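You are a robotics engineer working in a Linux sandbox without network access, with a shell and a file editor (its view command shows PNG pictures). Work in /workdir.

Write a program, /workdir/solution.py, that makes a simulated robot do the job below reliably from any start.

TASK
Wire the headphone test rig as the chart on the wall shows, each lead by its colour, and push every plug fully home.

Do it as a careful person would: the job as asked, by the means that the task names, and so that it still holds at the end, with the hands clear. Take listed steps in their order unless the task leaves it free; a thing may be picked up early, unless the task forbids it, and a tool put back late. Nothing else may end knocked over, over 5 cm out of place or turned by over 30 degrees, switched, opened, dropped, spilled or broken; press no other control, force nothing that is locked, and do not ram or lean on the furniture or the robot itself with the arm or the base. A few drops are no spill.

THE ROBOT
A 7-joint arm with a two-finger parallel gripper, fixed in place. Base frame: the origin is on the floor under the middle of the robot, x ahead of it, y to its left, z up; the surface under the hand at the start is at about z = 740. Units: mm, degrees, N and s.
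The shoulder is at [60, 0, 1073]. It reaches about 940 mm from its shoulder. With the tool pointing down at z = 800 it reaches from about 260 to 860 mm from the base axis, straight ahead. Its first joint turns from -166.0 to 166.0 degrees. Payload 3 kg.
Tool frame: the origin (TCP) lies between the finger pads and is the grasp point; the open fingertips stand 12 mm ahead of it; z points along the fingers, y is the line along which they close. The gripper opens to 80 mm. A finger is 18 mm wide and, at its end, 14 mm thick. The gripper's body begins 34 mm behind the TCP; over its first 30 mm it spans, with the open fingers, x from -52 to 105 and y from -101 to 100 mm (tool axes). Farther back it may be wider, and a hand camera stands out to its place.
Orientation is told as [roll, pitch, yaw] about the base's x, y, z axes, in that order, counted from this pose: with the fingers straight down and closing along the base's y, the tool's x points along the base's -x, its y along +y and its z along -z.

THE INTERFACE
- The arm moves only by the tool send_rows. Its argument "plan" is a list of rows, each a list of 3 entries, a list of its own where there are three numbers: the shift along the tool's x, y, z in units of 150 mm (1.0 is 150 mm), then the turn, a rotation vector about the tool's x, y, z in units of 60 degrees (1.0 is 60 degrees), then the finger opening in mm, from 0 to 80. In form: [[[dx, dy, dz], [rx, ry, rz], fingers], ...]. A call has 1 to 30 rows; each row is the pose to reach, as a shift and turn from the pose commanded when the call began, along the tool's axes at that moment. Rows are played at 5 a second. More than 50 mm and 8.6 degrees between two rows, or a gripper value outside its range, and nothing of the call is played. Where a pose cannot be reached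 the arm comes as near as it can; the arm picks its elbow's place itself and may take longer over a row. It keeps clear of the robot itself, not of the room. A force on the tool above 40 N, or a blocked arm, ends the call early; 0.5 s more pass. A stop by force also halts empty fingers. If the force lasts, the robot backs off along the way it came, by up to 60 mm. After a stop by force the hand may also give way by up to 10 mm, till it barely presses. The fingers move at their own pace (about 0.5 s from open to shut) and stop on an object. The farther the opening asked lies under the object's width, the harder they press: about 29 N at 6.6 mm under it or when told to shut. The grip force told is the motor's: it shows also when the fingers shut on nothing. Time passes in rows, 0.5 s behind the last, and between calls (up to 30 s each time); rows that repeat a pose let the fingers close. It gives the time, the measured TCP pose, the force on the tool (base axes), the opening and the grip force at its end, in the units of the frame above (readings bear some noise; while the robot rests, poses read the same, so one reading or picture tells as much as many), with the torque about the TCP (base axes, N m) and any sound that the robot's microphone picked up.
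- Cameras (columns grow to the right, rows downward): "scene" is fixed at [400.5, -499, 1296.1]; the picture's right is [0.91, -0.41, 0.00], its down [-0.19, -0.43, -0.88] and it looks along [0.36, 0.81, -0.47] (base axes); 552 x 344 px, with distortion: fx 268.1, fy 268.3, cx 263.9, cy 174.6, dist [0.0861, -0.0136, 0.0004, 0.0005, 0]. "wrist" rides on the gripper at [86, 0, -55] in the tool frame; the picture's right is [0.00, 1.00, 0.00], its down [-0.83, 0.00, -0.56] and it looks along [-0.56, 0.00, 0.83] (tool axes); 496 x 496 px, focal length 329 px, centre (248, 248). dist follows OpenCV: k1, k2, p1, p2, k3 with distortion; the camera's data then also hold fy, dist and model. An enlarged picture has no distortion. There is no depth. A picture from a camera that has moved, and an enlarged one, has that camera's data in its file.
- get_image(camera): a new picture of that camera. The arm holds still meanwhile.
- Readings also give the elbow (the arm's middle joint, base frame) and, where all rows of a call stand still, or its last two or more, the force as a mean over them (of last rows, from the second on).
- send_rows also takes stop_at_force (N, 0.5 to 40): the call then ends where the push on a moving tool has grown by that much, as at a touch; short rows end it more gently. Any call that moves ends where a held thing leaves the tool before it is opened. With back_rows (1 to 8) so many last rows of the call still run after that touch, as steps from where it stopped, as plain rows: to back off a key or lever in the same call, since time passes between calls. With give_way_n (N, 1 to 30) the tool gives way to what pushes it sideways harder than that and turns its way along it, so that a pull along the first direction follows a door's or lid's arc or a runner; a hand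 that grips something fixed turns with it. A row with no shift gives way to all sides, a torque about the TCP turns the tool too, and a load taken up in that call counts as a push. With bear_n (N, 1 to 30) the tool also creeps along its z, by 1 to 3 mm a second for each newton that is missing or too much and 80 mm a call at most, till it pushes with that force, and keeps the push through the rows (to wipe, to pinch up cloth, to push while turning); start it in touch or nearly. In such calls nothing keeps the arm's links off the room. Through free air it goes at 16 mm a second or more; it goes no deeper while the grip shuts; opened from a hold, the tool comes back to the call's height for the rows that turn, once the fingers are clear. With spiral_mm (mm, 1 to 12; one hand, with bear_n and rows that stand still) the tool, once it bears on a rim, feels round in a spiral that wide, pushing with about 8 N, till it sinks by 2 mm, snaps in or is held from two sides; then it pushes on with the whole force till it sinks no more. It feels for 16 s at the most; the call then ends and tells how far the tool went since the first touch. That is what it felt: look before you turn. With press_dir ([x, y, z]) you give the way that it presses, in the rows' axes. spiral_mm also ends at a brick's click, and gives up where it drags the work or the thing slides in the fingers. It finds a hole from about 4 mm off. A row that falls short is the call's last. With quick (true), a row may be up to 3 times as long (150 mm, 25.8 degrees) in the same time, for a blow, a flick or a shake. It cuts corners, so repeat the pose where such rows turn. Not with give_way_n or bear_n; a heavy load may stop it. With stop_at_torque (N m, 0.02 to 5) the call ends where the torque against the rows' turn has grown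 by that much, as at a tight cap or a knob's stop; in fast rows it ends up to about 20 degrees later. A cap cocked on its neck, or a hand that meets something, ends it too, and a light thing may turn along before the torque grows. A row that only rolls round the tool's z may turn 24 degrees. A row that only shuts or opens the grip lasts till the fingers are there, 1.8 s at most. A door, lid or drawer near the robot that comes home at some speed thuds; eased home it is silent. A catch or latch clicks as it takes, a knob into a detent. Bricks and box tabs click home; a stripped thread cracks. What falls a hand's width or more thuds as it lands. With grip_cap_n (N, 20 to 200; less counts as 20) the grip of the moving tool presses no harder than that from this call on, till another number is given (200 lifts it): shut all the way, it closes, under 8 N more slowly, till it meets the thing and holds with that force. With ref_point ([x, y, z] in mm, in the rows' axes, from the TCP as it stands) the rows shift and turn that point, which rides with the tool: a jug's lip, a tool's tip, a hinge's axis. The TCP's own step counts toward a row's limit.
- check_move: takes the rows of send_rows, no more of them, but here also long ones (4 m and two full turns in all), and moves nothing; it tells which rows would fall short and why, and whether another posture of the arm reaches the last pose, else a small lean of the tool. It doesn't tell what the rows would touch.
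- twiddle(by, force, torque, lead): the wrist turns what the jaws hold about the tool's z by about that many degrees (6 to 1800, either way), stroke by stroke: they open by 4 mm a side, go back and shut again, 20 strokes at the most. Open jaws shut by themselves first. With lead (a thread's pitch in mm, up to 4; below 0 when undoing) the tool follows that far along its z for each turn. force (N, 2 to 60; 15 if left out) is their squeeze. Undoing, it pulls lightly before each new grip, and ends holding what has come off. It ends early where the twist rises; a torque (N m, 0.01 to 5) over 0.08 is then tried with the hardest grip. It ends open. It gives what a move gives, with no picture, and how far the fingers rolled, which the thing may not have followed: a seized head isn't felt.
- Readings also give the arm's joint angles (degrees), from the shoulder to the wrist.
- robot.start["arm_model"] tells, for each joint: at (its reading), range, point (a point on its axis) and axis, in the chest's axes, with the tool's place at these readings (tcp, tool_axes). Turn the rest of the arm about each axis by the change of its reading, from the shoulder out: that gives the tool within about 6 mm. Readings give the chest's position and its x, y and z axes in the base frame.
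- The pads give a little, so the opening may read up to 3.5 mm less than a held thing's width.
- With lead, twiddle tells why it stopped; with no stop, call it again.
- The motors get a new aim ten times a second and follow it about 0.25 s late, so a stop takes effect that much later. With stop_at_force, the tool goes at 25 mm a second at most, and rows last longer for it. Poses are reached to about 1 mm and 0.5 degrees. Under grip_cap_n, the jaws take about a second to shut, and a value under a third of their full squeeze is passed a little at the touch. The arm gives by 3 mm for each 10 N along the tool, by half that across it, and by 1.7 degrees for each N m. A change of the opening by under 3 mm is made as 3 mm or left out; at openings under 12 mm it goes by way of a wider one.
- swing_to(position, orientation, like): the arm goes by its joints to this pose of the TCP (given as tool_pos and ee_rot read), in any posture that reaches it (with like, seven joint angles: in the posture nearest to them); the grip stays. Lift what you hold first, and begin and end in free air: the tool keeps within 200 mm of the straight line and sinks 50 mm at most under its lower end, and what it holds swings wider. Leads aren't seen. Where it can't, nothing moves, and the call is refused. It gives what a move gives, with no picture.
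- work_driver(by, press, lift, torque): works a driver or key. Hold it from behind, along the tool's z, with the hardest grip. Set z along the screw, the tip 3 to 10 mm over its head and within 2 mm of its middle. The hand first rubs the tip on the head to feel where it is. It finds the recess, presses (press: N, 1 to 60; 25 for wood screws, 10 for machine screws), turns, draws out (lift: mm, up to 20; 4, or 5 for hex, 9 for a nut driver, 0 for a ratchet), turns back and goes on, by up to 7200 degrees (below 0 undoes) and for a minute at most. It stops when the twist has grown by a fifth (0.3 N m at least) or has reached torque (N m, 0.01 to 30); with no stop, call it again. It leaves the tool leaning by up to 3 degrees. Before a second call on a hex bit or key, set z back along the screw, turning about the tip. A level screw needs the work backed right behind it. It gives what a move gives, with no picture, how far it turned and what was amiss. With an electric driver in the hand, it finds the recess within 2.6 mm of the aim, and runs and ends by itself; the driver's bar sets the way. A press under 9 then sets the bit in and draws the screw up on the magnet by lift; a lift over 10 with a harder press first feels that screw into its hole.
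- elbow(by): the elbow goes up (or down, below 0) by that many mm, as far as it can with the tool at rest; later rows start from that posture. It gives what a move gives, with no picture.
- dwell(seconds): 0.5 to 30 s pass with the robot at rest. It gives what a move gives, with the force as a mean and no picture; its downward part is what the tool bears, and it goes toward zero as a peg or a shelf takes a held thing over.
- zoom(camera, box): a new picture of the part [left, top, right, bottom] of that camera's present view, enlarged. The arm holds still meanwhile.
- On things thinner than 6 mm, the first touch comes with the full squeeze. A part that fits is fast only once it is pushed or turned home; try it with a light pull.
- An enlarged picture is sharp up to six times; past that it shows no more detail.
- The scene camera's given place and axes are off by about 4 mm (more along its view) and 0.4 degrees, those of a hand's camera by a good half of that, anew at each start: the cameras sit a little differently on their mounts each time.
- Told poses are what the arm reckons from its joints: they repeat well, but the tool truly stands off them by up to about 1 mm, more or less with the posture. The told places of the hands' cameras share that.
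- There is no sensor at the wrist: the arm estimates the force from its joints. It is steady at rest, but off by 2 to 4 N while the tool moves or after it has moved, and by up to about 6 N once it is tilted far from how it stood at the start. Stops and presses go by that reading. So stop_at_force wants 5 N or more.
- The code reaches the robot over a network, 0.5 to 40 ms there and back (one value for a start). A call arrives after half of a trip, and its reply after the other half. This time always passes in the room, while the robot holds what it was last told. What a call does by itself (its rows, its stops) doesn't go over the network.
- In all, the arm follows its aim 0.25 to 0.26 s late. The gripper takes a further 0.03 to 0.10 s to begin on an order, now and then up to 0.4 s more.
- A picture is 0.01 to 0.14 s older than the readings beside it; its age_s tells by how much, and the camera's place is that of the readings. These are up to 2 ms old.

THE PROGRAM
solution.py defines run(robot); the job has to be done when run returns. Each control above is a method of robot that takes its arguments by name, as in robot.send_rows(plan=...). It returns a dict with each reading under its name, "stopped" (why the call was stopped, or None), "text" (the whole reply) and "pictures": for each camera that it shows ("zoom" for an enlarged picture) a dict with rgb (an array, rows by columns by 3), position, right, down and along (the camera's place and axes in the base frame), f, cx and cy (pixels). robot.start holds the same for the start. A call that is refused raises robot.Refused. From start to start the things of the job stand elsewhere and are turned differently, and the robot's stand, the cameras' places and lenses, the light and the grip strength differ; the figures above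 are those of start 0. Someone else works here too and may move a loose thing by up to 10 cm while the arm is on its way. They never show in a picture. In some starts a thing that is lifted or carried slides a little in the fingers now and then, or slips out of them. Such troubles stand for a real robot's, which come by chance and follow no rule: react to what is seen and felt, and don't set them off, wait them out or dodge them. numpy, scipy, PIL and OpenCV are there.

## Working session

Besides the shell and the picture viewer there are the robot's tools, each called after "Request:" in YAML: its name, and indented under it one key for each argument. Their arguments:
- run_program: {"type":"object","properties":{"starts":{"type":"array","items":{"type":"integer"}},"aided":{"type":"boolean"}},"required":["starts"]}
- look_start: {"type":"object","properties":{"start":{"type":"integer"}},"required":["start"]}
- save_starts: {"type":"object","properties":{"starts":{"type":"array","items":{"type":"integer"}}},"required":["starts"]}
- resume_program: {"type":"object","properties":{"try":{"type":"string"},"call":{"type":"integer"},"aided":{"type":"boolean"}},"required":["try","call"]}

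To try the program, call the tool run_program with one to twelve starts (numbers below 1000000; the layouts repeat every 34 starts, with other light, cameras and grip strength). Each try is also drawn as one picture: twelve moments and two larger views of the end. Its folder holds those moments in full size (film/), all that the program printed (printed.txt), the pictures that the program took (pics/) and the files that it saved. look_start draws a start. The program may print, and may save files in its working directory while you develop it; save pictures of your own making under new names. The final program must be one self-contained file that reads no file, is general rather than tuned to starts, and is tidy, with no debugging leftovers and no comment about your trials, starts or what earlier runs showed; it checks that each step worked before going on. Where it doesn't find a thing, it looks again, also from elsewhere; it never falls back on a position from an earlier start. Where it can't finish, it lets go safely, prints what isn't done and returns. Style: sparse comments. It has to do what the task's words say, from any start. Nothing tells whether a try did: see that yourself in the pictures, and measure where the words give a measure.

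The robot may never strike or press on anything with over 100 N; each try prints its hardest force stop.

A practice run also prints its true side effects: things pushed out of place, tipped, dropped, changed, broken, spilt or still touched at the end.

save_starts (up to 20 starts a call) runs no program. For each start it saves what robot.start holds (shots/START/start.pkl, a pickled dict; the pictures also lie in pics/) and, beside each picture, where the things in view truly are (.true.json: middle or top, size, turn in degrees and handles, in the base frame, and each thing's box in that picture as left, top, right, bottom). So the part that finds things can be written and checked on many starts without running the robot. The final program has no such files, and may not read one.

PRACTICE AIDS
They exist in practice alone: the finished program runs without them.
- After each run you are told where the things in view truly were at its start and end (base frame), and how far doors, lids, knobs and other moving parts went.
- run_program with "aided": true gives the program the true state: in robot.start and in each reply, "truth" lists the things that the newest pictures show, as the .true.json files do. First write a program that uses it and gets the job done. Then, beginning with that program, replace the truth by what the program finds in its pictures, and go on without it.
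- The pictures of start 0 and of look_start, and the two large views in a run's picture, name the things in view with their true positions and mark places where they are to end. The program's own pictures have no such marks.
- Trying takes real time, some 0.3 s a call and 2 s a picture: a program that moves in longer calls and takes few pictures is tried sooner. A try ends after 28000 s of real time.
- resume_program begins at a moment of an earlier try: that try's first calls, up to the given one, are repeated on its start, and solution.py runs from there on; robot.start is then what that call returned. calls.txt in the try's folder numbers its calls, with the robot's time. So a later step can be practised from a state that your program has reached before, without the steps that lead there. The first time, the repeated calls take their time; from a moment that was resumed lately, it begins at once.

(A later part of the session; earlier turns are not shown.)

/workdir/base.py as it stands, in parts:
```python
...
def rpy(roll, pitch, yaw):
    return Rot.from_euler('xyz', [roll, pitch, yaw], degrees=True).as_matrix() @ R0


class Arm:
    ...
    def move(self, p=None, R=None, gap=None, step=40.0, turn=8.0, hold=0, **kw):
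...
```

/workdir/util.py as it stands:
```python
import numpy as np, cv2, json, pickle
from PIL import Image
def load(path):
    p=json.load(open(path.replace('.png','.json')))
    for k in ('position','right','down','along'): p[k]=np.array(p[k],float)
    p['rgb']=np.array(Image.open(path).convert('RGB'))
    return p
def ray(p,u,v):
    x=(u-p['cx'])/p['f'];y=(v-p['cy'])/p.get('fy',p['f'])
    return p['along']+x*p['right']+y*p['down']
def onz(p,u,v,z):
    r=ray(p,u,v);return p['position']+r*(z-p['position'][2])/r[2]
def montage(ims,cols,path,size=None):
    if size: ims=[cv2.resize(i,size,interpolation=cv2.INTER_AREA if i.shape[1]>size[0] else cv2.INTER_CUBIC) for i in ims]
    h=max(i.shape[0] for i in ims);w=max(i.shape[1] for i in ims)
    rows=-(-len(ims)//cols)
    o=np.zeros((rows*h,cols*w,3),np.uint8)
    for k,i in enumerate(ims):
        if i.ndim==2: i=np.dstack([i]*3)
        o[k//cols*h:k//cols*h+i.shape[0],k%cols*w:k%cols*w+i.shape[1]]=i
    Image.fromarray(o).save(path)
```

Request:
run_program:
  starts: [0]
  aided: true

```text
start 0: the program ran to its end; ended at 17 s after 23 calls; force stops 0; side effects: none; picture: runs/004_start0/film.png
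truly, at the start (base frame, mm): white lead middle [292.0, 399.0, 743.0]; white plug middle [329.0, 494.0, 746.0], turned -37.0 degrees; white plug middle [371.0, 462.0, 746.0], turned -37.0 degrees; red lead middle [168.0, 492.0, 743.0]; red plug middle [227.0, 573.0, 746.0], turned -51.0 degrees; red plug middle [260.0, 533.0, 746.0], turned -51.0 degrees; blue lead middle [400.0, 210.0, 743.0]; blue plug middle [490.0, 274.0, 747.0], turned -67.0 degrees; blue plug middle [507.0, 225.0, 747.0], turned -71.0 degrees; yellow lead middle [397.0, 305.0, 743.0]; yellow plug middle [420.0, 412.0, 747.0], turned -26.0 degrees; yellow plug middle [467.0, 389.0, 747.0], turned -26.0 degrees; green lead middle [617.0, 98.0, 743.0]; green plug middle [703.0, 151.0, 746.0], turned -74.0 degrees; green plug middle [718.0, 101.0, 746.0], turned -74.0 degrees; orange lead middle [506.0, 125.0, 743.0]
truly, at the end (base frame, mm): white lead middle [292.0, 399.0, 743.0]; white plug middle [329.0, 494.0, 746.0], turned -37.0 degrees; white plug middle [371.0, 462.0, 746.0], turned -37.0 degrees; red lead middle [168.0, 492.0, 743.0]; red plug middle [227.0, 573.0, 746.0], turned -51.0 degrees; red plug middle [260.0, 533.0, 746.0], turned -51.0 degrees; blue lead middle [400.0, 210.0, 743.0]; blue plug middle [490.0, 274.0, 747.0], turned -67.0 degrees; blue plug middle [507.0, 225.0, 747.0], turned -71.0 degrees; yellow lead middle [397.0, 305.0, 743.0]; yellow plug middle [420.0, 412.0, 747.0], turned -26.0 degrees; yellow plug middle [467.0, 389.0, 747.0], turned -26.0 degrees; green lead middle [617.0, 98.0, 743.0]; green plug middle [703.0, 151.0, 746.0], turned -74.0 degrees; green plug middle [718.0, 101.0, 746.0], turned -74.0 degrees; orange lead middle [506.0, 125.0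, 743.0]
est position: [0.1, -0.1, 1073.3]
chest axes: [[1.0, 0.0, -0.0001], [0.0, 1.0, 0.0001], [0.0001, -0.0001, 1.0]]
t: 11.0
tool_pos: [367.3, 508.9, 799.9]
ee_rot: [0.0, -0.1, 44.9]
force: [-0.7, 0.1, 0.7]
ft_torque: [0.06, -0.22, -0.07]
finger_gap: 79.9
grip_force: 0.1
joint angles: [98.8, 42.1, -40.0, 114.2, 42.8, 39.3, -13.6]
elbow: [73.1, 264.0, 1265.1]
joints allow a turn about the tool's z of: [140.0, -260.0]
chest position: [-0.0, -0.0, 1073.3]
chest axes: [[1.0, 0.0001, 0.0], [-0.0001, 1.0, 0.0], [0.0, 0.0, 1.0]]
t: 12.3
tool_pos: [459.6, 417.2, 800.1]
ee_rot: [0.3, -0.1, 45.1]
force: [-0.5, 0.0, -1.2]
ft_torque: [-0.04, -0.16, -0.05]
finger_gap: 79.9
grip_force: 0.0
joint angles: [88.2, 40.5, -41.2, 117.8, 44.5, 38.1, -28.1]
elbow: [122.1, 250.9, 1273.1]
joints allow a turn about the tool's z of: [160.0, -250.0]
chest position: [-0.0, -0.0, 1073.3]
chest axes: [[1.0, 0.0, 0.0], [0.0, 1.0, 0.0], [0.0, 0.0, 1.0]]
t: 13.8
tool_pos: [551.8, 325.0, 800.3]
ee_rot: [0.2, -0.1, 44.9]
force: [-0.1, 0.3, -0.4]
ft_torque: [-0.01, -0.06, -0.06]
finger_gap: 79.9
grip_force: 0.0
joint angles: [76.2, 43.0, -42.9, 114.9, 46.2, 40.4, -41.2]
elbow: [176.9, 239.1, 1263.0]
joints allow a turn about the tool's z of: [170.0, -230.0]
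chest position: [-0.0, -0.0, 1073.3]
chest axes: [[1.0, -0.0001, 0.0], [0.0001, 1.0, 0.0], [0.0, 0.0, 1.0]]
t: 15.2
tool_pos: [643.6, 232.9, 799.5]
ee_rot: [0.3, -0.1, 45.0]
force: [0.1, 0.1, 0.0]
ft_torque: [0.02, -0.03, -0.02]
finger_gap: 79.9
grip_force: 0.0
joint angles: [61.4, 48.0, -42.5, 105.9, 45.9, 44.9, -51.3]
elbow: [241.0, 215.1, 1239.2]
joints allow a turn about the tool's z of: [180.0, -220.0]
chest position: [0.1, 0.1, 1073.3]
chest axes: [[1.0, 0.0, -0.0001], [0.0, 1.0, -0.0001], [0.0001, 0.0001, 1.0]]
t: 16.4
tool_pos: [642.9, 232.9, 800.0]
ee_rot: [0.2, -0.2, 45.0]
force: [-0.2, 0.1, 0.3]
mean force: [-0.35, 0.13, 0.22]
ft_torque: [-0.01, -0.14, -0.02]
finger_gap: 12.4
grip_force: 0.1
joint angles: [61.6, 47.9, -42.5, 106.1, 45.9, 44.7, -51.2]
elbow: [240.0, 216.1, 1240.0]
joints allow a turn about the tool's z of: [180.0, -220.0]
chest position: [-0.0, -0.0, 1073.3]
chest axes: [[1.0, 0.0, 0.0], [0.0, 1.0, 0.0], [0.0, 0.0, 1.0]]
3.17 times; it has an f, cx and cy of its own {'position': array([ 400.5, -499. , 1296.1]), 'right': array([ 0.9131, -0.4078,  0.    ]), 'down': array([-0.1901, -0.4255, -0.8847]), 'along': array([ 0.3608,  0.8078, -0.4661]), 'f': 848.7, 'cx': 319.3, 'cy': 171.9, 'age_s': 0.101, 'rgb': (347, 552, 3)}
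```

```bash
cd /workdir; ls runs/004_start0 runs/004_start0/pics runs/004_start0/film; head -60 runs/004_start0/printed.txt; cat runs/004_start0/calls.txt | cut -c1-200
```

```text
runs/004_start0:
calls.txt
film
film.png
pics
printed.txt
solution.py

runs/004_start0/film:
00_0s.png
01_0s.png
02_7s.png
03_7s.png
04_7s.png
05_12s.png
06_12s.png
07_17s.png
08_17s.png
09_17s.png
10_17s.png
11_17s.png

runs/004_start0/pics:
000_scene.json
000_scene.png
000_wrist.json
000_wrist.png
002_wrist.json
002_wrist.png
004_wrist.json
004_wrist.png
007_wrist.json
007_wrist.png
008_zoom.json
008_zoom.png
010_wrist.json
010_wrist.png
012_wrist.json
012_wrist.png
015_wrist.json
015_wrist.png
017_wrist.json
017_wrist.png
019_wrist.json
019_wrist.png
020_zoom.json
020_zoom.png
022_wrist.json
022_wrist.png
023_zoom.json
023_zoom.png
024_scene.json
024_scene.png
025_zoom.json
025_zoom.png
t: 2.8
tool_pos: [466.4, 325.1, 1100.1]
ee_rot: [0.0, 0.2, 45.1]
force: [-1.1, -0.3, -1.3]
ft_torque: [-0.09, -0.14, 0.02]
finger_gap: 79.9
grip_force: 0.1
joint angles: [59.7, -6.2, -20.3, 120.9, -2.3, 65.1, -4.7]
elbow: [105.7, 23.0, 1395.2]
joints allow a turn about the tool's z of: [120.0, -200.0]
chest position: [0.1, 0.1, 1073.3]
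chest axes: [[1.0, -0.0001, -0.0001], [0.0001, 1.0, -0.0001], [0.0001, 0.0001, 1.0]] []
taken ['wrist'] ['stopped', 'text', 'taken', 'truth', 'pictures']
t: 4.1
tool_pos: [466.2, 324.6, 1100.6]
ee_rot: [0.0, 24.8, 45.1]
force: [1.1, -2.3, 0.5]
ft_torque: [0.1, 0.26, -0.17]
finger_gap: 79.9
grip_force: 0.1
joint angles: [63.4, 11.1, -26.0, 98.6, 1.4, 96.1, -8.5]
elbow: [152.0, 103.0, 1369.0]
joints allow a turn about the tool's z of: [130.0, -200.0]
chest position: [-0.0, -0.2, 1073.3]
chest axes: [[1.0, 0.0, 0.0], [0.0, 1.0, 0.0001], [0.0, -0.0001, 1.0]]
t: 7.2
tool_pos: [522.9, 381.6, 1100.6]
ee_rot: [0.1, -54.9, 45.0]
force: [-0.5, 0.7, 0.1]
ft_torque: [0.01, -0.15, -0.04]
finger_gap: 79.9
grip_force: 0.0
joint angles: [122.2, -11.0, -76.2, 140.7, 27.5, -15.3, -34.7]
elbow: [149.1, 8.0, 1387.0]
joints allow a turn about the tool's z of: [210.0, -240.0]
chest position: [-0.0, 0.1, 1073.3]
chest axes: [[1.0, 0.0, 0.0], [0.0, 1.0, -0.0001], [0.0, 0.0001, 1.0]]
1.32 times; it has an f, cx and cy of its own {'position': array([ 455.1,  315.9, 1062. ]), 'right': array([-0.7077,  0.7065,  0.0019]), 'down': array([0.0124, 0.0098, 0.9999]), 'along': array([ 0.7064,  0.7076, -0.0157]), 'f': 433.6, 'cx': 248.0, 'cy': 248.0, 'age_s': 0.113, 'rgb': (496, 496, 3)}
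t: 9.2
tool_pos: [494.5, 353.1, 899.9]
ee_rot: [0.2, -0.2, 44.9]
force: [0.6, -0.2, 0.2]
ft_torque: [0.01, 0.04, -0.03]
finger_gap: 79.9
grip_force: 0.0
joint angles: [93.8, 28.1, -55.8, 123.4, 33.9, 44.9, -28.8]
elbow: [116.0, 194.0, 1330.0]
joints allow a turn about the tool's z of: [160.0, -200.0]
chest position: [0.1, -0.1, 1073.3]
chest axes: [[1.0, 0.0, -0.0001], [0.0, 1.0, 0.0001], [0.0001, -0.0001, 1.0]]
t: 11.0
tool_pos: [367.3, 508.9, 799.9]
ee_rot: [0.0, -0.1, 44.9]
force: [-0.7, 0.1, 0.7]
ft_torque: [0.06, -0.22, -0.07]
finger_gap: 79.9
grip_force: 0.1
joint angles: [98.8, 42.1, -40.0, 114.2, 42.8, 39.3, -13.6]
elbow: [73.1, 264.0, 1265.1]
joints allow a turn about the tool's z of: [140.0, -260.0]
1 2.8 s send_rows
2 2.8 s get_image
3 4.1 s send_rows
4 4.2 s get_image
5 7.2 s send_rows
6 7.2 s get_image
7 7.2 s zoom
8 9.2 s send_rows
9 9.2 s get_image
10 11.0 s send_rows
11 11.0 s get_image
12 12.3 s send_rows
13 12.3 s get_image
14 13.8 s send_rows
15 13.9 s get_image
16 15.2 s send_rows
17 15.2 s get_image
18 15.3 s zoom
19 16.4 s send_rows
20 16.4 s get_image
21 16.5 s zoom
22 16.5 s get_image
23 16.5 s zoom
```

View /workdir/runs/004_start0/film.png

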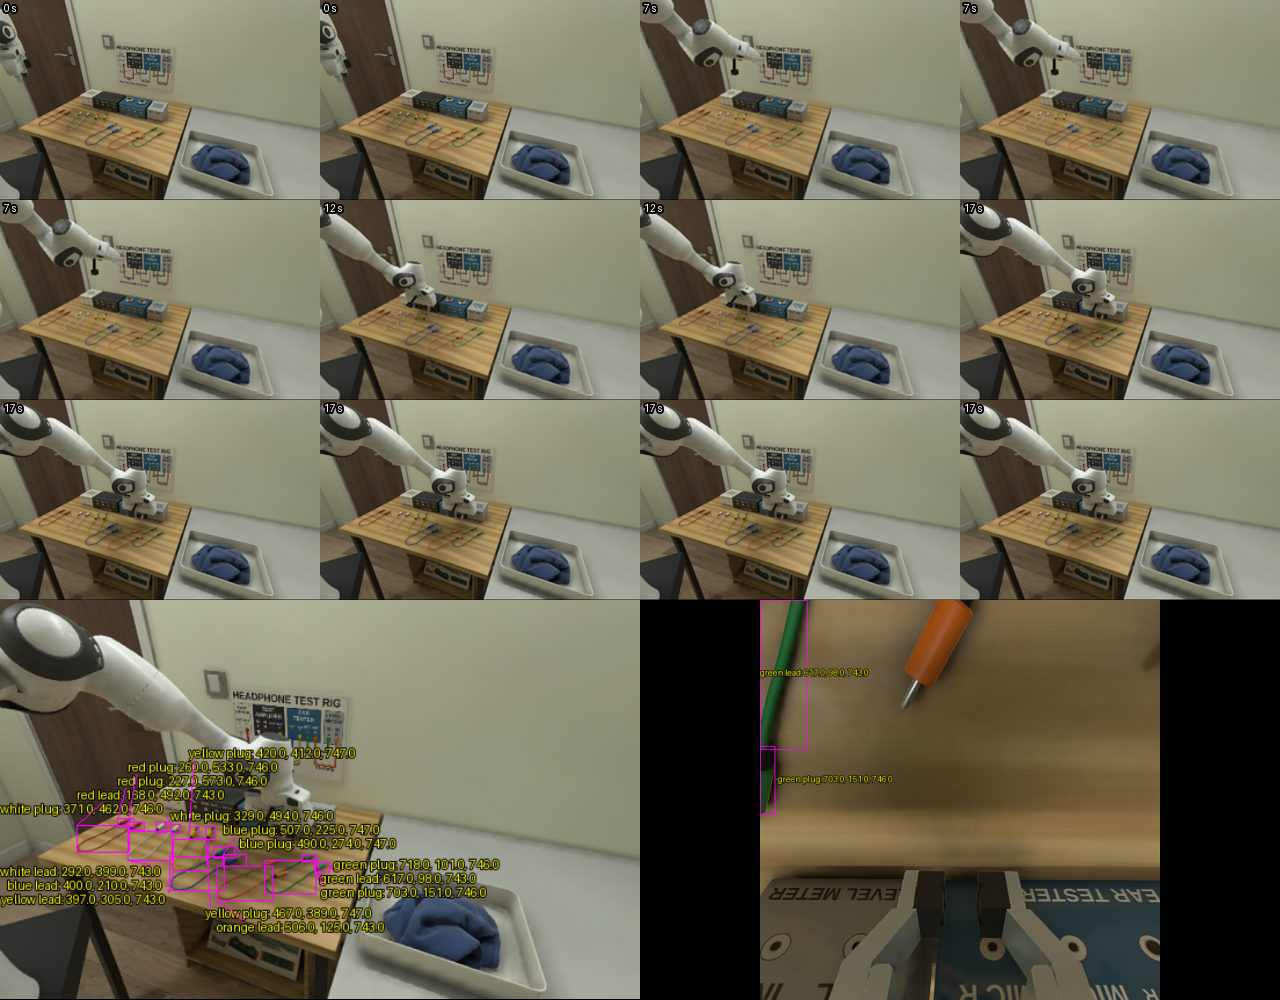

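```bash
cd /workdir && python3 -c "
from util import *
import glob
fs=sorted(glob.glob('runs/004_start0/pics/*.png'))[2:]
print(fs)
montage([load(f)['rgb'] for f in fs[:12]],4,'view/a.png')
Image.fromarray(cv2.resize(load('runs/004_start0/pics/008_zoom.png')['rgb'][::-1,::-1],None,fx=2,fy=2,interpolation=cv2.INTER_CUBIC)).save('view/b.png')
"

```

```text
['runs/004_start0/pics/002_wrist.png', 'runs/004_start0/pics/004_wrist.png', 'runs/004_start0/pics/007_wrist.png', 'runs/004_start0/pics/008_zoom.png', 'runs/004_start0/pics/010_wrist.png', 'runs/004_start0/pics/012_wrist.png', 'runs/004_start0/pics/015_wrist.png', 'runs/004_start0/pics/017_wrist.png', 'runs/004_start0/pics/019_wrist.png', 'runs/004_start0/pics/020_zoom.png', 'runs/004_start0/pics/022_wrist.png', 'runs/004_start0/pics/023_zoom.png', 'runs/004_start0/pics/024_scene.png', 'runs/004_start0/pics/025_zoom.png']
```

View /workdir/view/a.png

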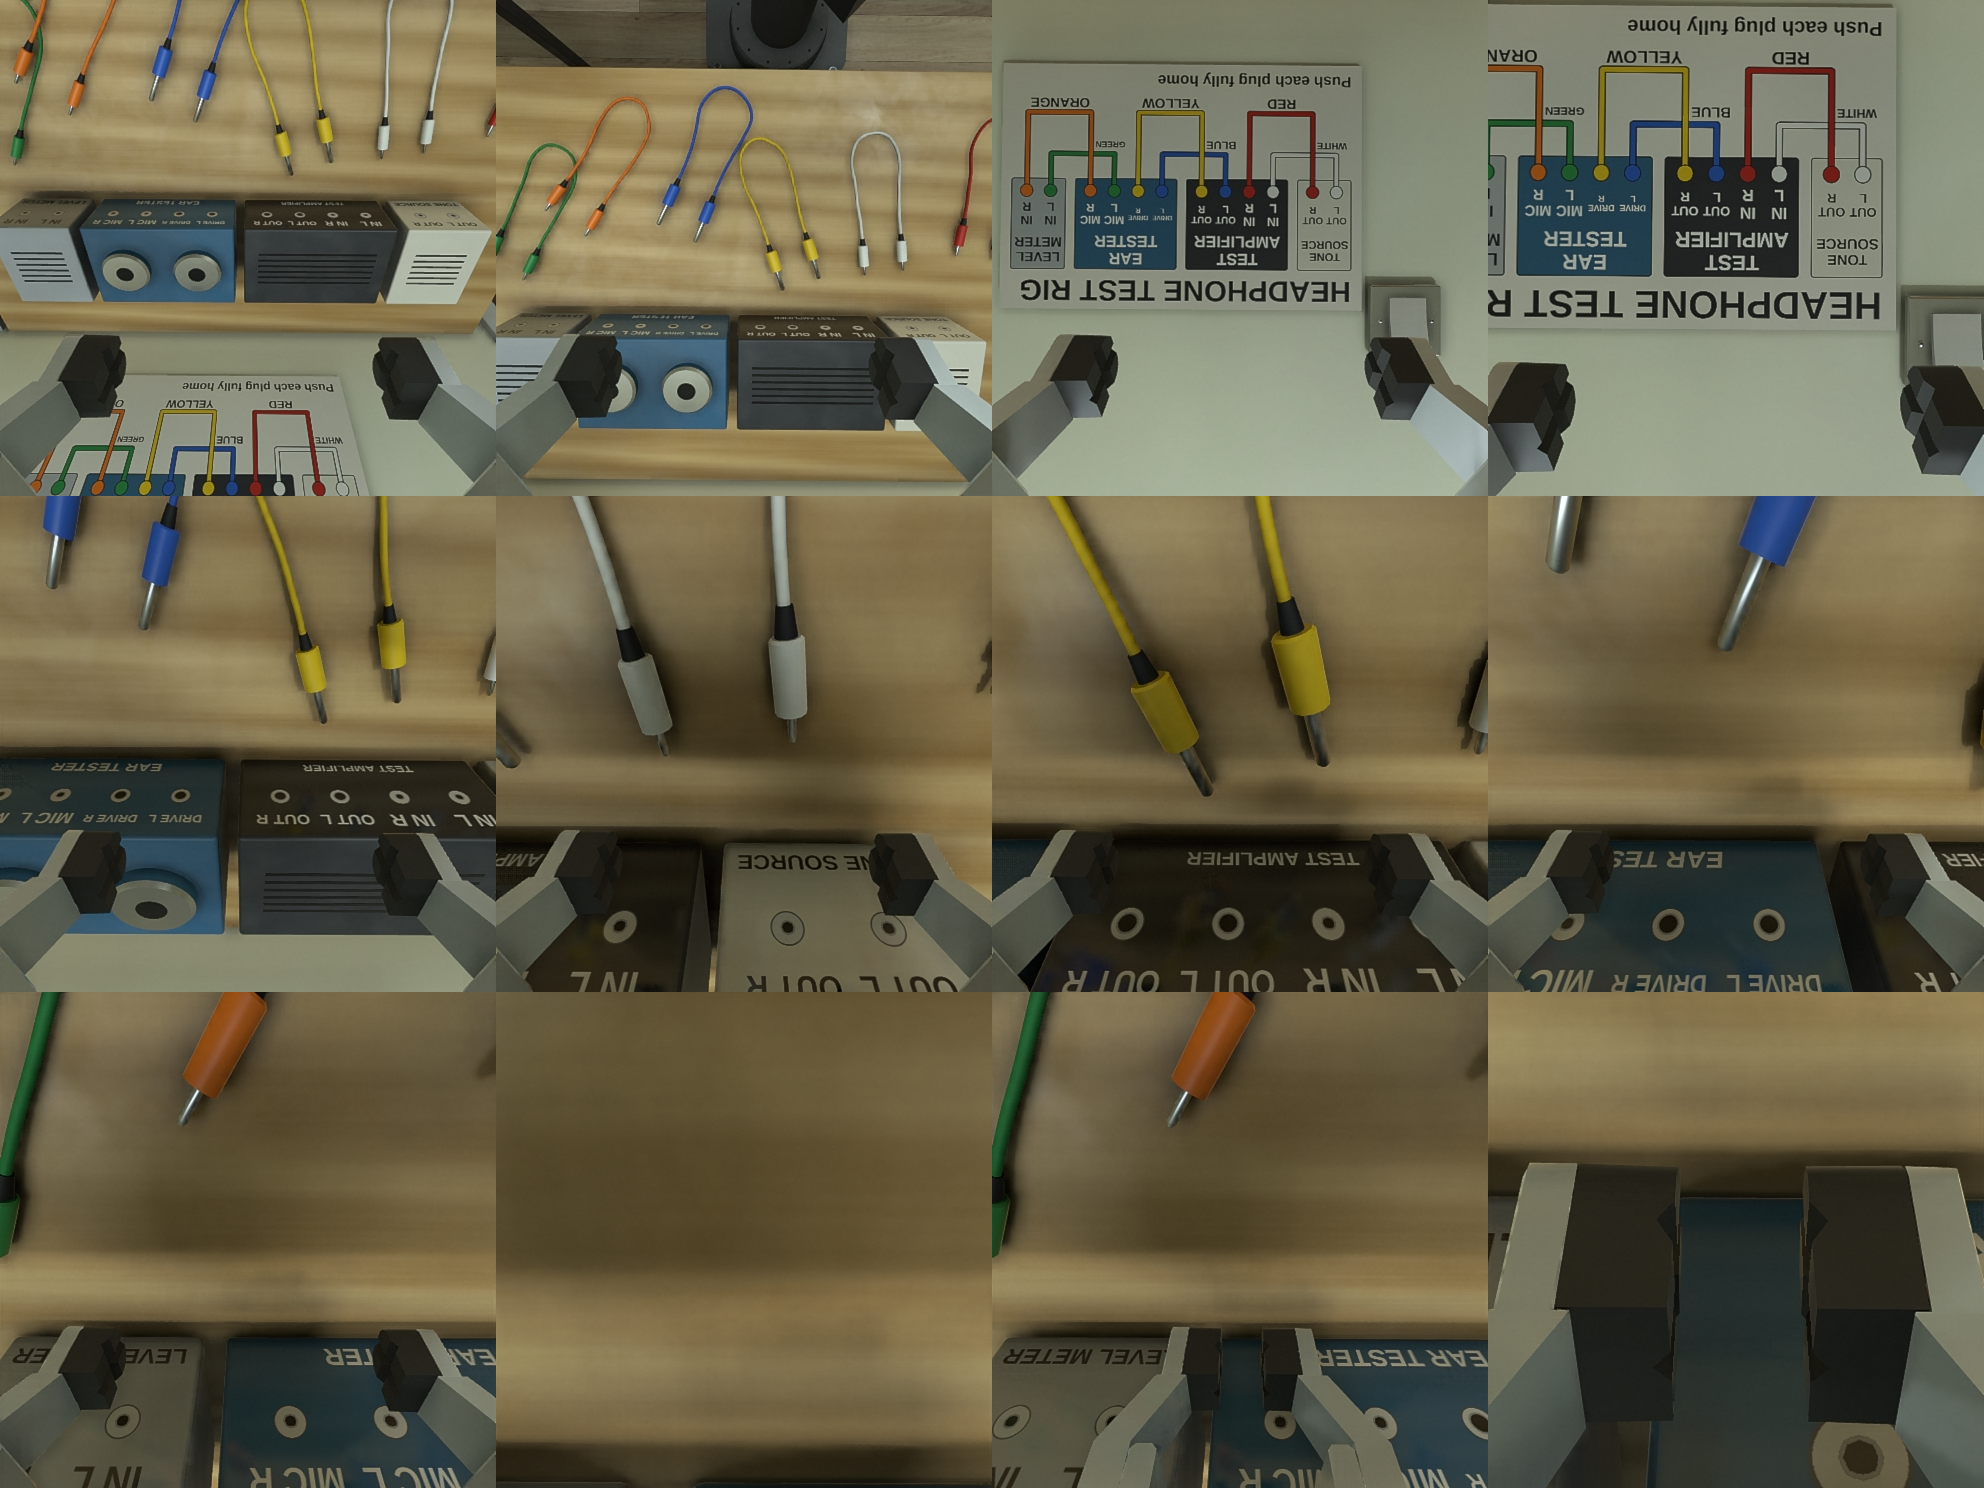

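View /workdir/view/b.png

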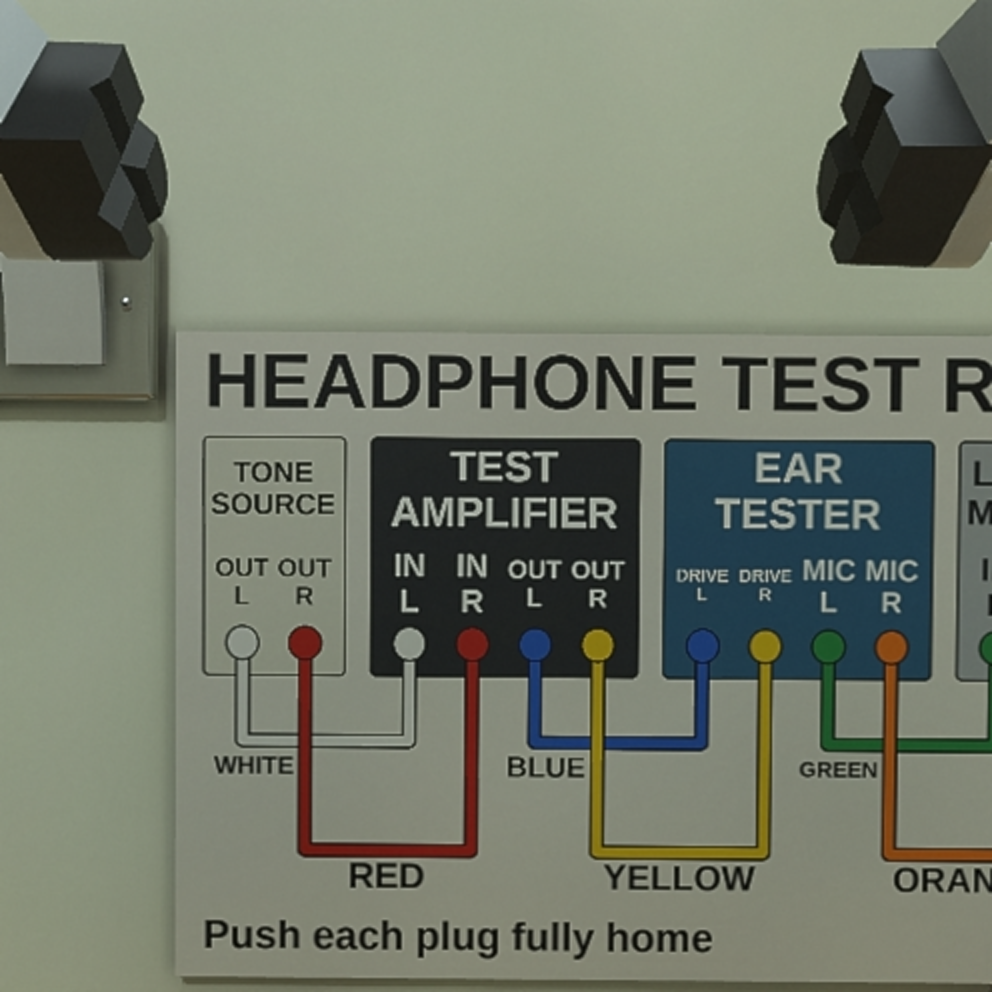

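```bash
cd /workdir && cat >> util.py <<'EOF'
def tri(obs):
    A=np.zeros((3,3));b=np.zeros(3)
    for p,u,v in obs:
        d=ray(p,u,v);d/=np.linalg.norm(d);M=np.eye(3)-np.outer(d,d);A+=M;b+=M@p['position']
    return np.linalg.solve(A,b)
def proj(p,X):
    d=np.asarray(X,float)-p['position'];z=d@p['along']
    return np.stack([p['cx']+p['f']*(d@p['right'])/z,p['cy']+p['f']*(d@p['down'])/z],-1)
def ortho(p,o,eu,ev,w,h,s):
    U,V=np.meshgrid(np.arange(w)*s,np.arange(h)*s)
    q=proj(p,o+U[...,None]*eu+V[...,None]*ev).astype(np.float32)-0.5
    return cv2.remap(p['rgb'],q[...,0],q[...,1],cv2.INTER_CUBIC)
EOF
python3 -c "
from util import *
L=lambda n:load(f'runs/004_start0/pics/{n:03d}_wrist.png')
a,b,c,d,e,f,g=L(2),L(4),L(10),L(12),L(15),L(17),L(19)
n=np.array([1,1,0])/2**.5;l=np.array([-1,1,0])/2**.5;z=np.array([0,0,1.])
F=lambda X:np.array([X@n,X@l,X[2]]).round(1)
print(F(tri([(c,280,300),(e,135,428)])),F(tri([(c,340,301),(e,236,428)])),F(tri([(c,400,301),(e,336,428)])),F(tri([(c,460,301),(d,124,431)])))
print(F(tri([(c,181,299),(f,281,429)])),F(tri([(c,120,299),(f,180,428)])))
print('top',F(tri([(a,244,233),(c,238,342)])),F(tri([(a,244,302),(b,241,429)])),F(tri([(a,197,274),(c,151,414),(b,190,391)])))
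ch=L(7)
print('chart',F(tri([(a,208,488),(ch,209,191)])))
ims=[ortho(p,n*682+l*200+z*830,-l,-z,1900,330,0.3) for p in (a,c,d,e,f,g)]
montage(ims,1,'view/a.png')
ims=[ortho(d,n*650+l*140+z*746,-l,-n,900,900,0.1),ortho(e,n*650+l*20+z*747,-l,-n,900,900,0.1)]
montage(ims,2,'view/b.png')
"

```

```text
[674.5 -75.6 783.3] [676.2 -32.9 782.8] [676.7  10.  782.6] [673.9  50.7 785.1]
[ 672.5 -144.9  784.7] [ 672.2 -187.1  784.5]
top [ 679.8 -103.2  816.5] [ 804.7 -104.8  803.7] [ 729.7 -163.1  834.9]
chart [ 934.9 -144.7  988. ]
```

View /workdir/view/a.png

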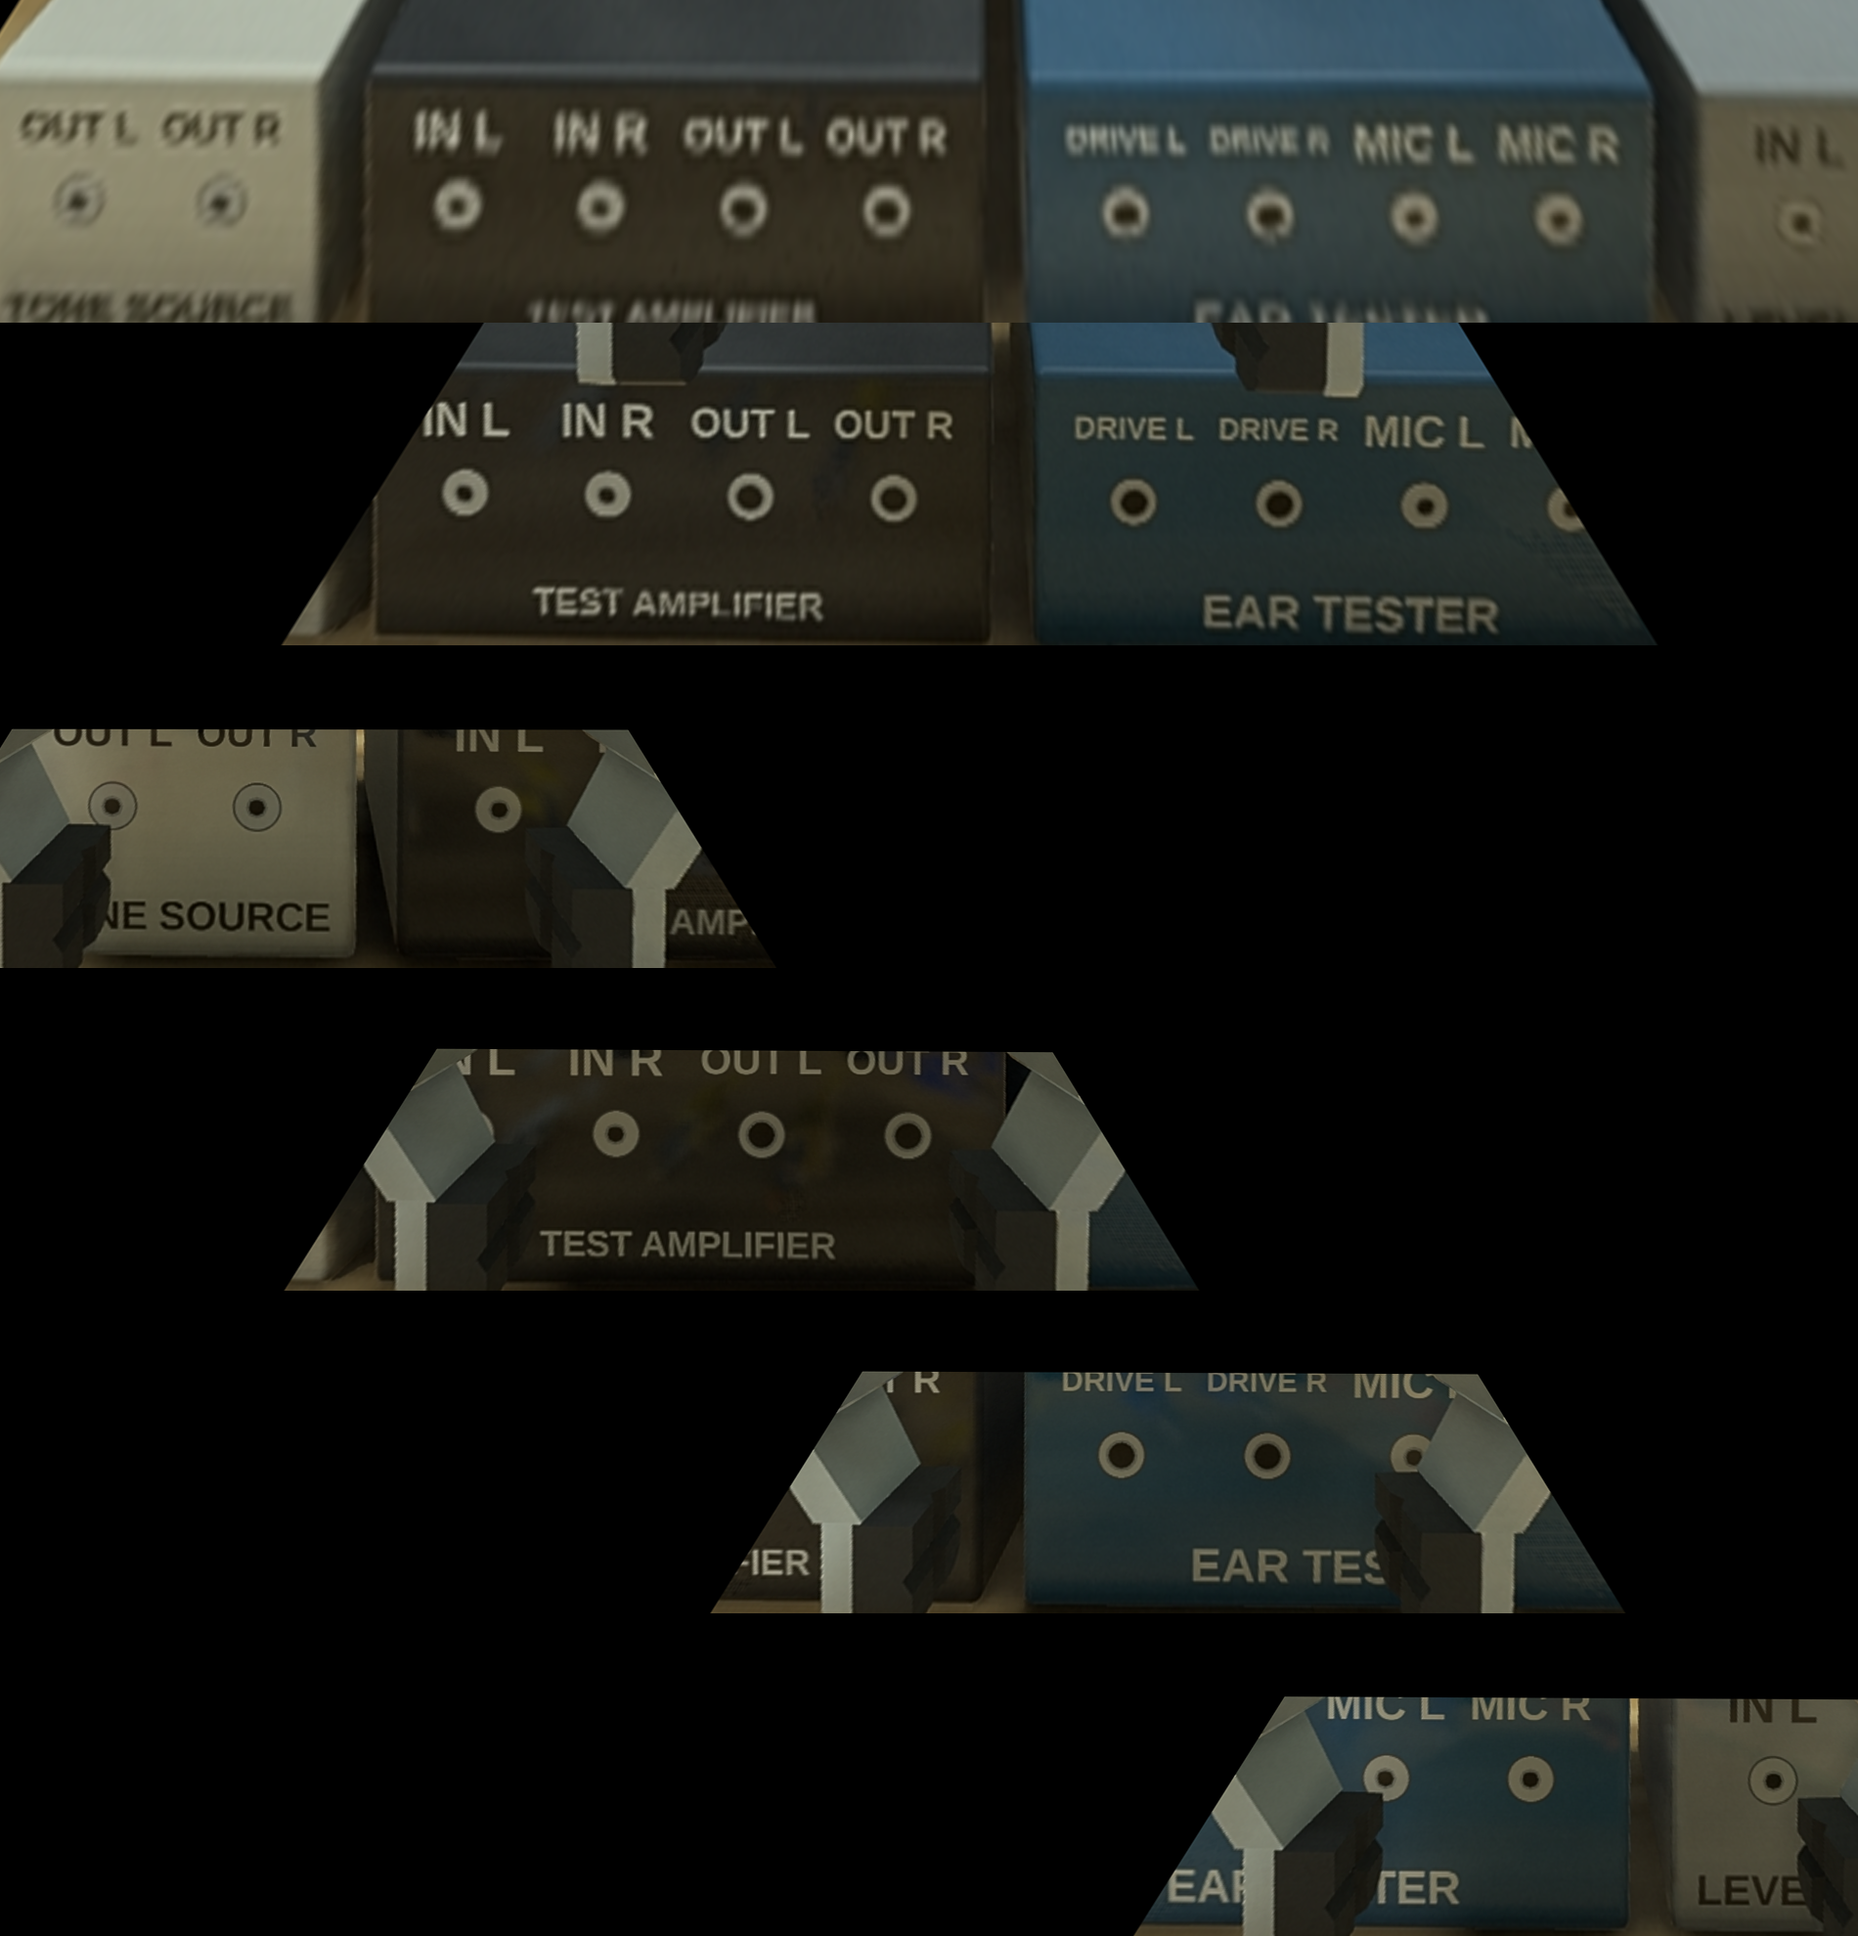

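View /workdir/view/b.png

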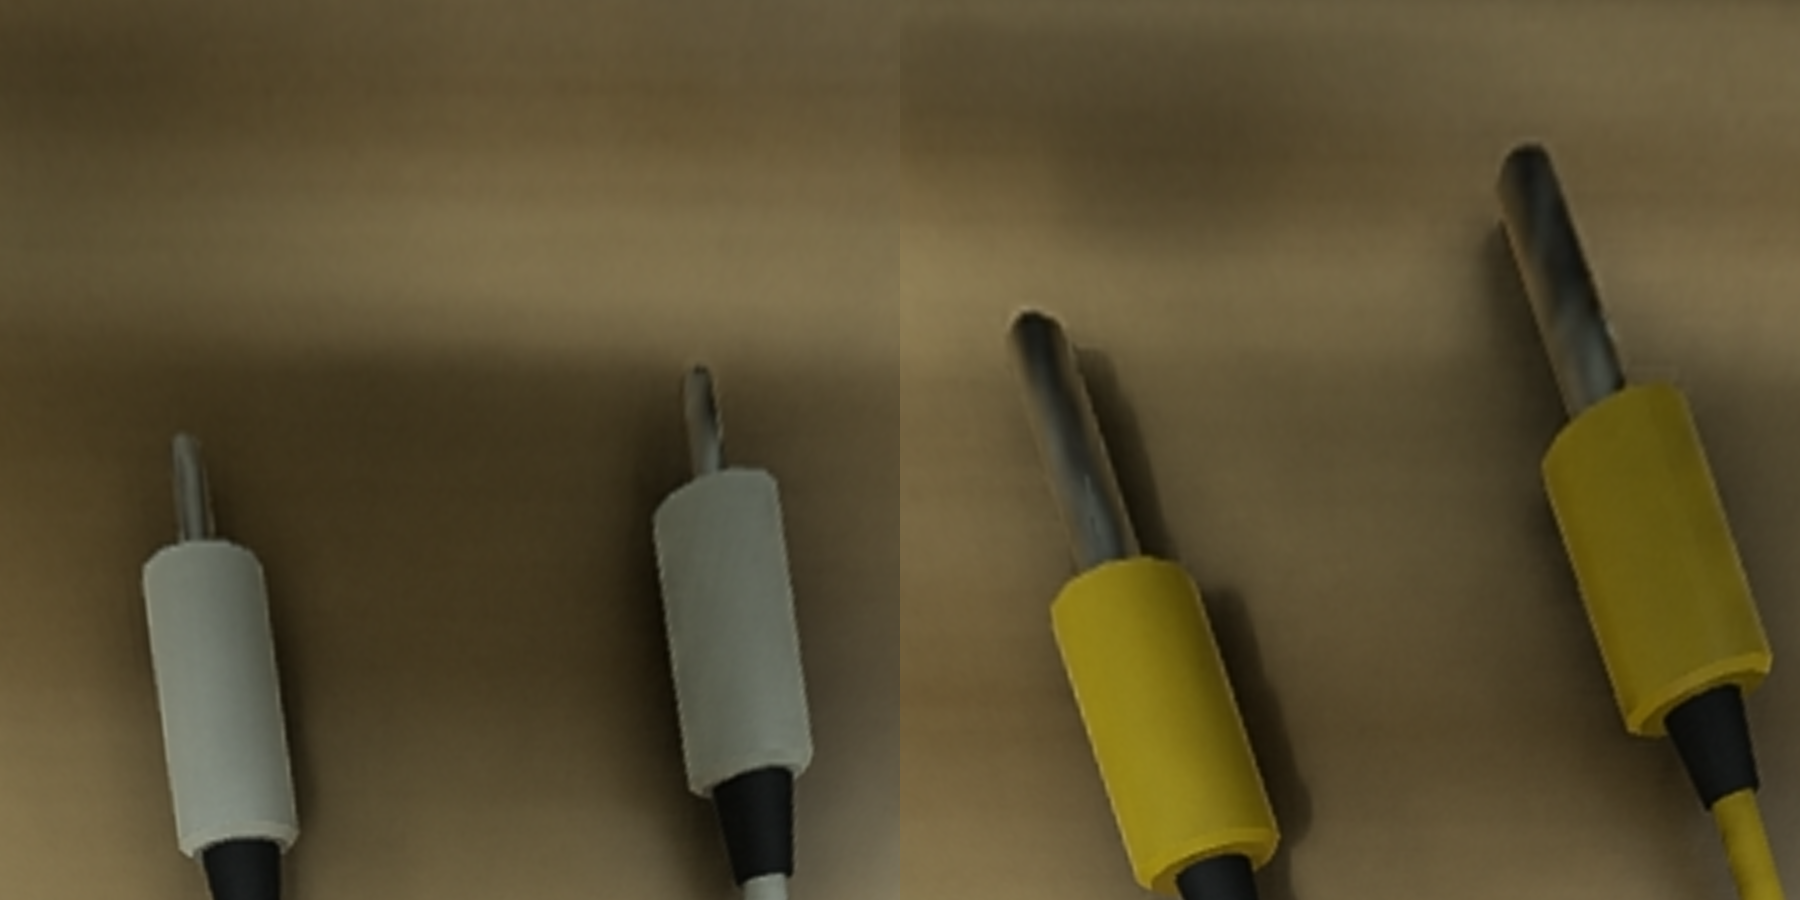

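```bash
cd /workdir && cat > m1.py <<'EOF'
from util import *
from base import rpy
from scipy.optimize import least_squares
from scipy import ndimage as ndi
L=lambda n:load(f'runs/004_start0/pics/{n:03d}_wrist.png')
P=[L(k) for k in (2,4,10,12,15,17,19,22)]
z=np.array([0,0,1.])
yaw=np.radians(44.3);n=np.array([np.cos(yaw),np.sin(yaw),0]);l=np.array([-n[1],n[0],0])
n0=np.array([1,1,0])/2**.5;l0=np.array([-1,1,0])/2**.5
c=n0*674+l0*-110+z*784
S=np.array([c+l*s for s in (273,231,161,119,77,35,-35,-77,-119,-161,-231,-273)])
for it in range(3):
  obs=[]
  for i,X in enumerate(S):
    for k,p in enumerate(P):
        q=proj(p,X)
        if not (15<q[0]<481 and 15<q[1]<481): continue
        im=ortho(p,X+l*14+z*14,-l,-z,141,141,0.2).astype(np.float32).mean(2)
        yy,xx=np.mgrid[-45:46,-45:46]*0.2;r=np.hypot(xx,yy)
        h=4.0 if 4<=i<8 else 2.7
        T=((r>h)&(r<6.5)).astype(np.float32) if 2<=i<10 else ((r>h)*1.0-0.6*(abs(r-6.8)<.3)).astype(np.float32)
        m=cv2.matchTemplate(im,cv2.GaussianBlur(T,(0,0),1.5),cv2.TM_CCOEFF_NORMED)
        _,v,_,(a,b)=cv2.minMaxLoc(m)
        if v>0.8:
            Y=X-l*(a-25)*.2-z*(b-25)*.2;obs.append((i,k,proj(p,Y),v))
  def res(x):
    n=np.array([np.cos(x[0]),np.sin(x[0]),0]);l=np.array([-n[1],n[0],0])
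    S=n*x[1]+z*x[2]+x[3:15,None]*l
    return np.concatenate([(proj(P[k],S[i])-q)*np.linalg.norm(S[i]-P[k]['position'])/329*(1 if k>1 else .3) for i,k,q,v in obs])
  x=least_squares(res,np.r_[yaw,c@n,784,S@l]).x
  yaw=x[0];n=np.array([np.cos(yaw),np.sin(yaw),0]);l=np.array([-n[1],n[0],0]);S=n*x[1]+z*x[2]+x[3:15,None]*l
print(len(obs),res(x).std(),np.degrees(yaw),x[1:].round(1),np.diff(x[3:]).round(1))
for i in range(0,24,3):
    s=pickle.load(open(f'shots/{i}/start.pkl','rb'));R=rpy(*s['ee_rot']);p=s['pictures']['wrist']
    print((R.T@(p['position']-s['tool_pos'])).round(1),(R.T@p['along']).round(4),(R.T@p['right']).round(4))
EOF
python3 m1.py
```

```text
35 0.5491339852707576 44.63068090236803 [ 673.9  784.2  167.9  124.9   55.1   13.2  -28.8  -70.9 -140.5 -182.7
 -224.7 -266.5 -332.8 -374.8] [-43.  -69.8 -41.9 -42.  -42.1 -69.6 -42.2 -42.  -41.8 -66.3 -42. ]
[ 87.6   0.8 -54.9] [-5.619e-01  4.000e-04  8.272e-01] [-4.e-04  1.e+00 -8.e-04]
[ 84.    0.9 -54.8] [-5.618e-01 -3.000e-04  8.273e-01] [-1.e-03  1.e+00 -2.e-04]
[ 84.3   1.7 -55.1] [-5.619e-01 -6.000e-04  8.272e-01] [1.e-04 1.e+00 8.e-04]
[ 85.2  -1.9 -54.8] [-0.5624  0.0013  0.8269] [ 2.0e-04  1.0e+00 -1.5e-03]
[ 83.7   0.  -55. ] [-5.619e-01  8.000e-04  8.272e-01] [ 9.e-04  1.e+00 -3.e-04]
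[ 84.7  -1.  -54.9] [-5.623e-01 -1.000e-04  8.270e-01] [-1.e-03  1.e+00 -5.e-04]
[ 84.9   1.5 -54.6] [-0.5617 -0.0009  0.8273] [-1.e-03  1.e+00  4.e-04]
[ 86.8  -1.8 -54.9] [-5.620e-01  1.000e-04  8.271e-01] [3.e-04 1.e+00 1.e-04]
```

```bash
cd /workdir && cat base.py > solution.py; cat >> solution.py <<'EOF'

def run(robot):
    a = Arm(robot)
    Y = 44.63
    n = np.array([np.cos(np.radians(Y)), np.sin(np.radians(Y)), 0]); l = np.array([-n[1], n[0], 0]); z = np.array([0, 0, 1.0])
    SS = [167.0, 125.0, 55.1, 13.2, -28.8, -70.9, -140.5, -182.7, -224.7, -266.5, -332.8, -374.8]
    def P(f, s, h): return n * f + l * s + z * h
    def show(tag, r):
        F = np.array(r['force']); p = np.array(r['tool_pos'])
        extra = [x for x in r['text'].split('\n') if x.split(':')[0] not in ('t', 'tool_pos', 'ee_rot', 'force', 'ft_torque', 'finger_gap', 'grip_force', 'joint angles', 'elbow', 'chest position', 'chest axes') and not x.startswith('joints allow')]
        print(tag, r['t'], np.round([p @ n, p @ l, p[2]], 1), r['ee_rot'], 'F', np.round([F @ n, F @ l, F[2]], 1), r['finger_gap'], r['grip_force'], r['stopped'], extra)
    def do(c, yaw, big, k):
        d = np.array([np.cos(np.radians(yaw)), np.sin(np.radians(yaw)), 0])
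        g = np.array([c[0], c[1], 0]) - d * ((10 if big else 2) + 1)
        show('over', a.move(g + z * 860, rpy(0, 0, yaw), gap=30))
        show('over', a.move(g + z * 775))
        show('down', a.move(g + z * 748, stop_at_force=6))
        show('at', a.move(g + z * 753.5, rpy(0, 0, yaw)))
        robot.zoom(camera='wrist', box=[148, 240, 348, 440])
        show('grip', a.move(gap=0))
        show('lift', a.move(g + z * 800, step=15))
        pin = 30 if big else 14
        f0 = 673.9 - 15 - pin
        show('pre', a.move(P(f0 - 20, SS[k], 789.4), rpy(0, 0, Y), step=20, hold=2))
        robot.get_image(camera='wrist')
        robot.zoom(camera='wrist', box=[158, 280, 338, 460])
        show('in', a.move(P(f0 - 3, SS[k], 789.4)))
        robot.zoom(camera='wrist', box=[158, 280, 338, 460])
        for f in list(np.arange(0, pin + 8, 2.0)):
            r = a.move(P(f0 + f, SS[k], 789.4), rpy(0, 0, Y), hold=2); show(f'in{f}', r)
            if r['stopped'] or np.linalg.norm(r['force']) > 28: break
        robot.zoom(camera='wrist', box=[158, 280, 338, 460])
        show('relax', a.move(a.pos))
        show('open', a.move(gap=22))
        show('up', a.move(a.p + z * 90 - n * 30))
        r = robot.get_image(camera='wrist')
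        r2 = robot.get_image(camera='scene')
        for t in r2['truth']:
            if 'plug' in t['name']: print('   ', t['name'], t['centre'], t['yaw'], t['tilt'])
        return r2['truth']
    T = do([329, 494], 53, False, 0)
    t = [t for t in T if t['name'] == 'white plug' and t['centre'][2] < 760][0]
    T = do(t['centre'], t['yaw'] + 90, False, 2)
    T = do([490, 274], 23, True, 4)
EOF
```

```text
(no output)
```

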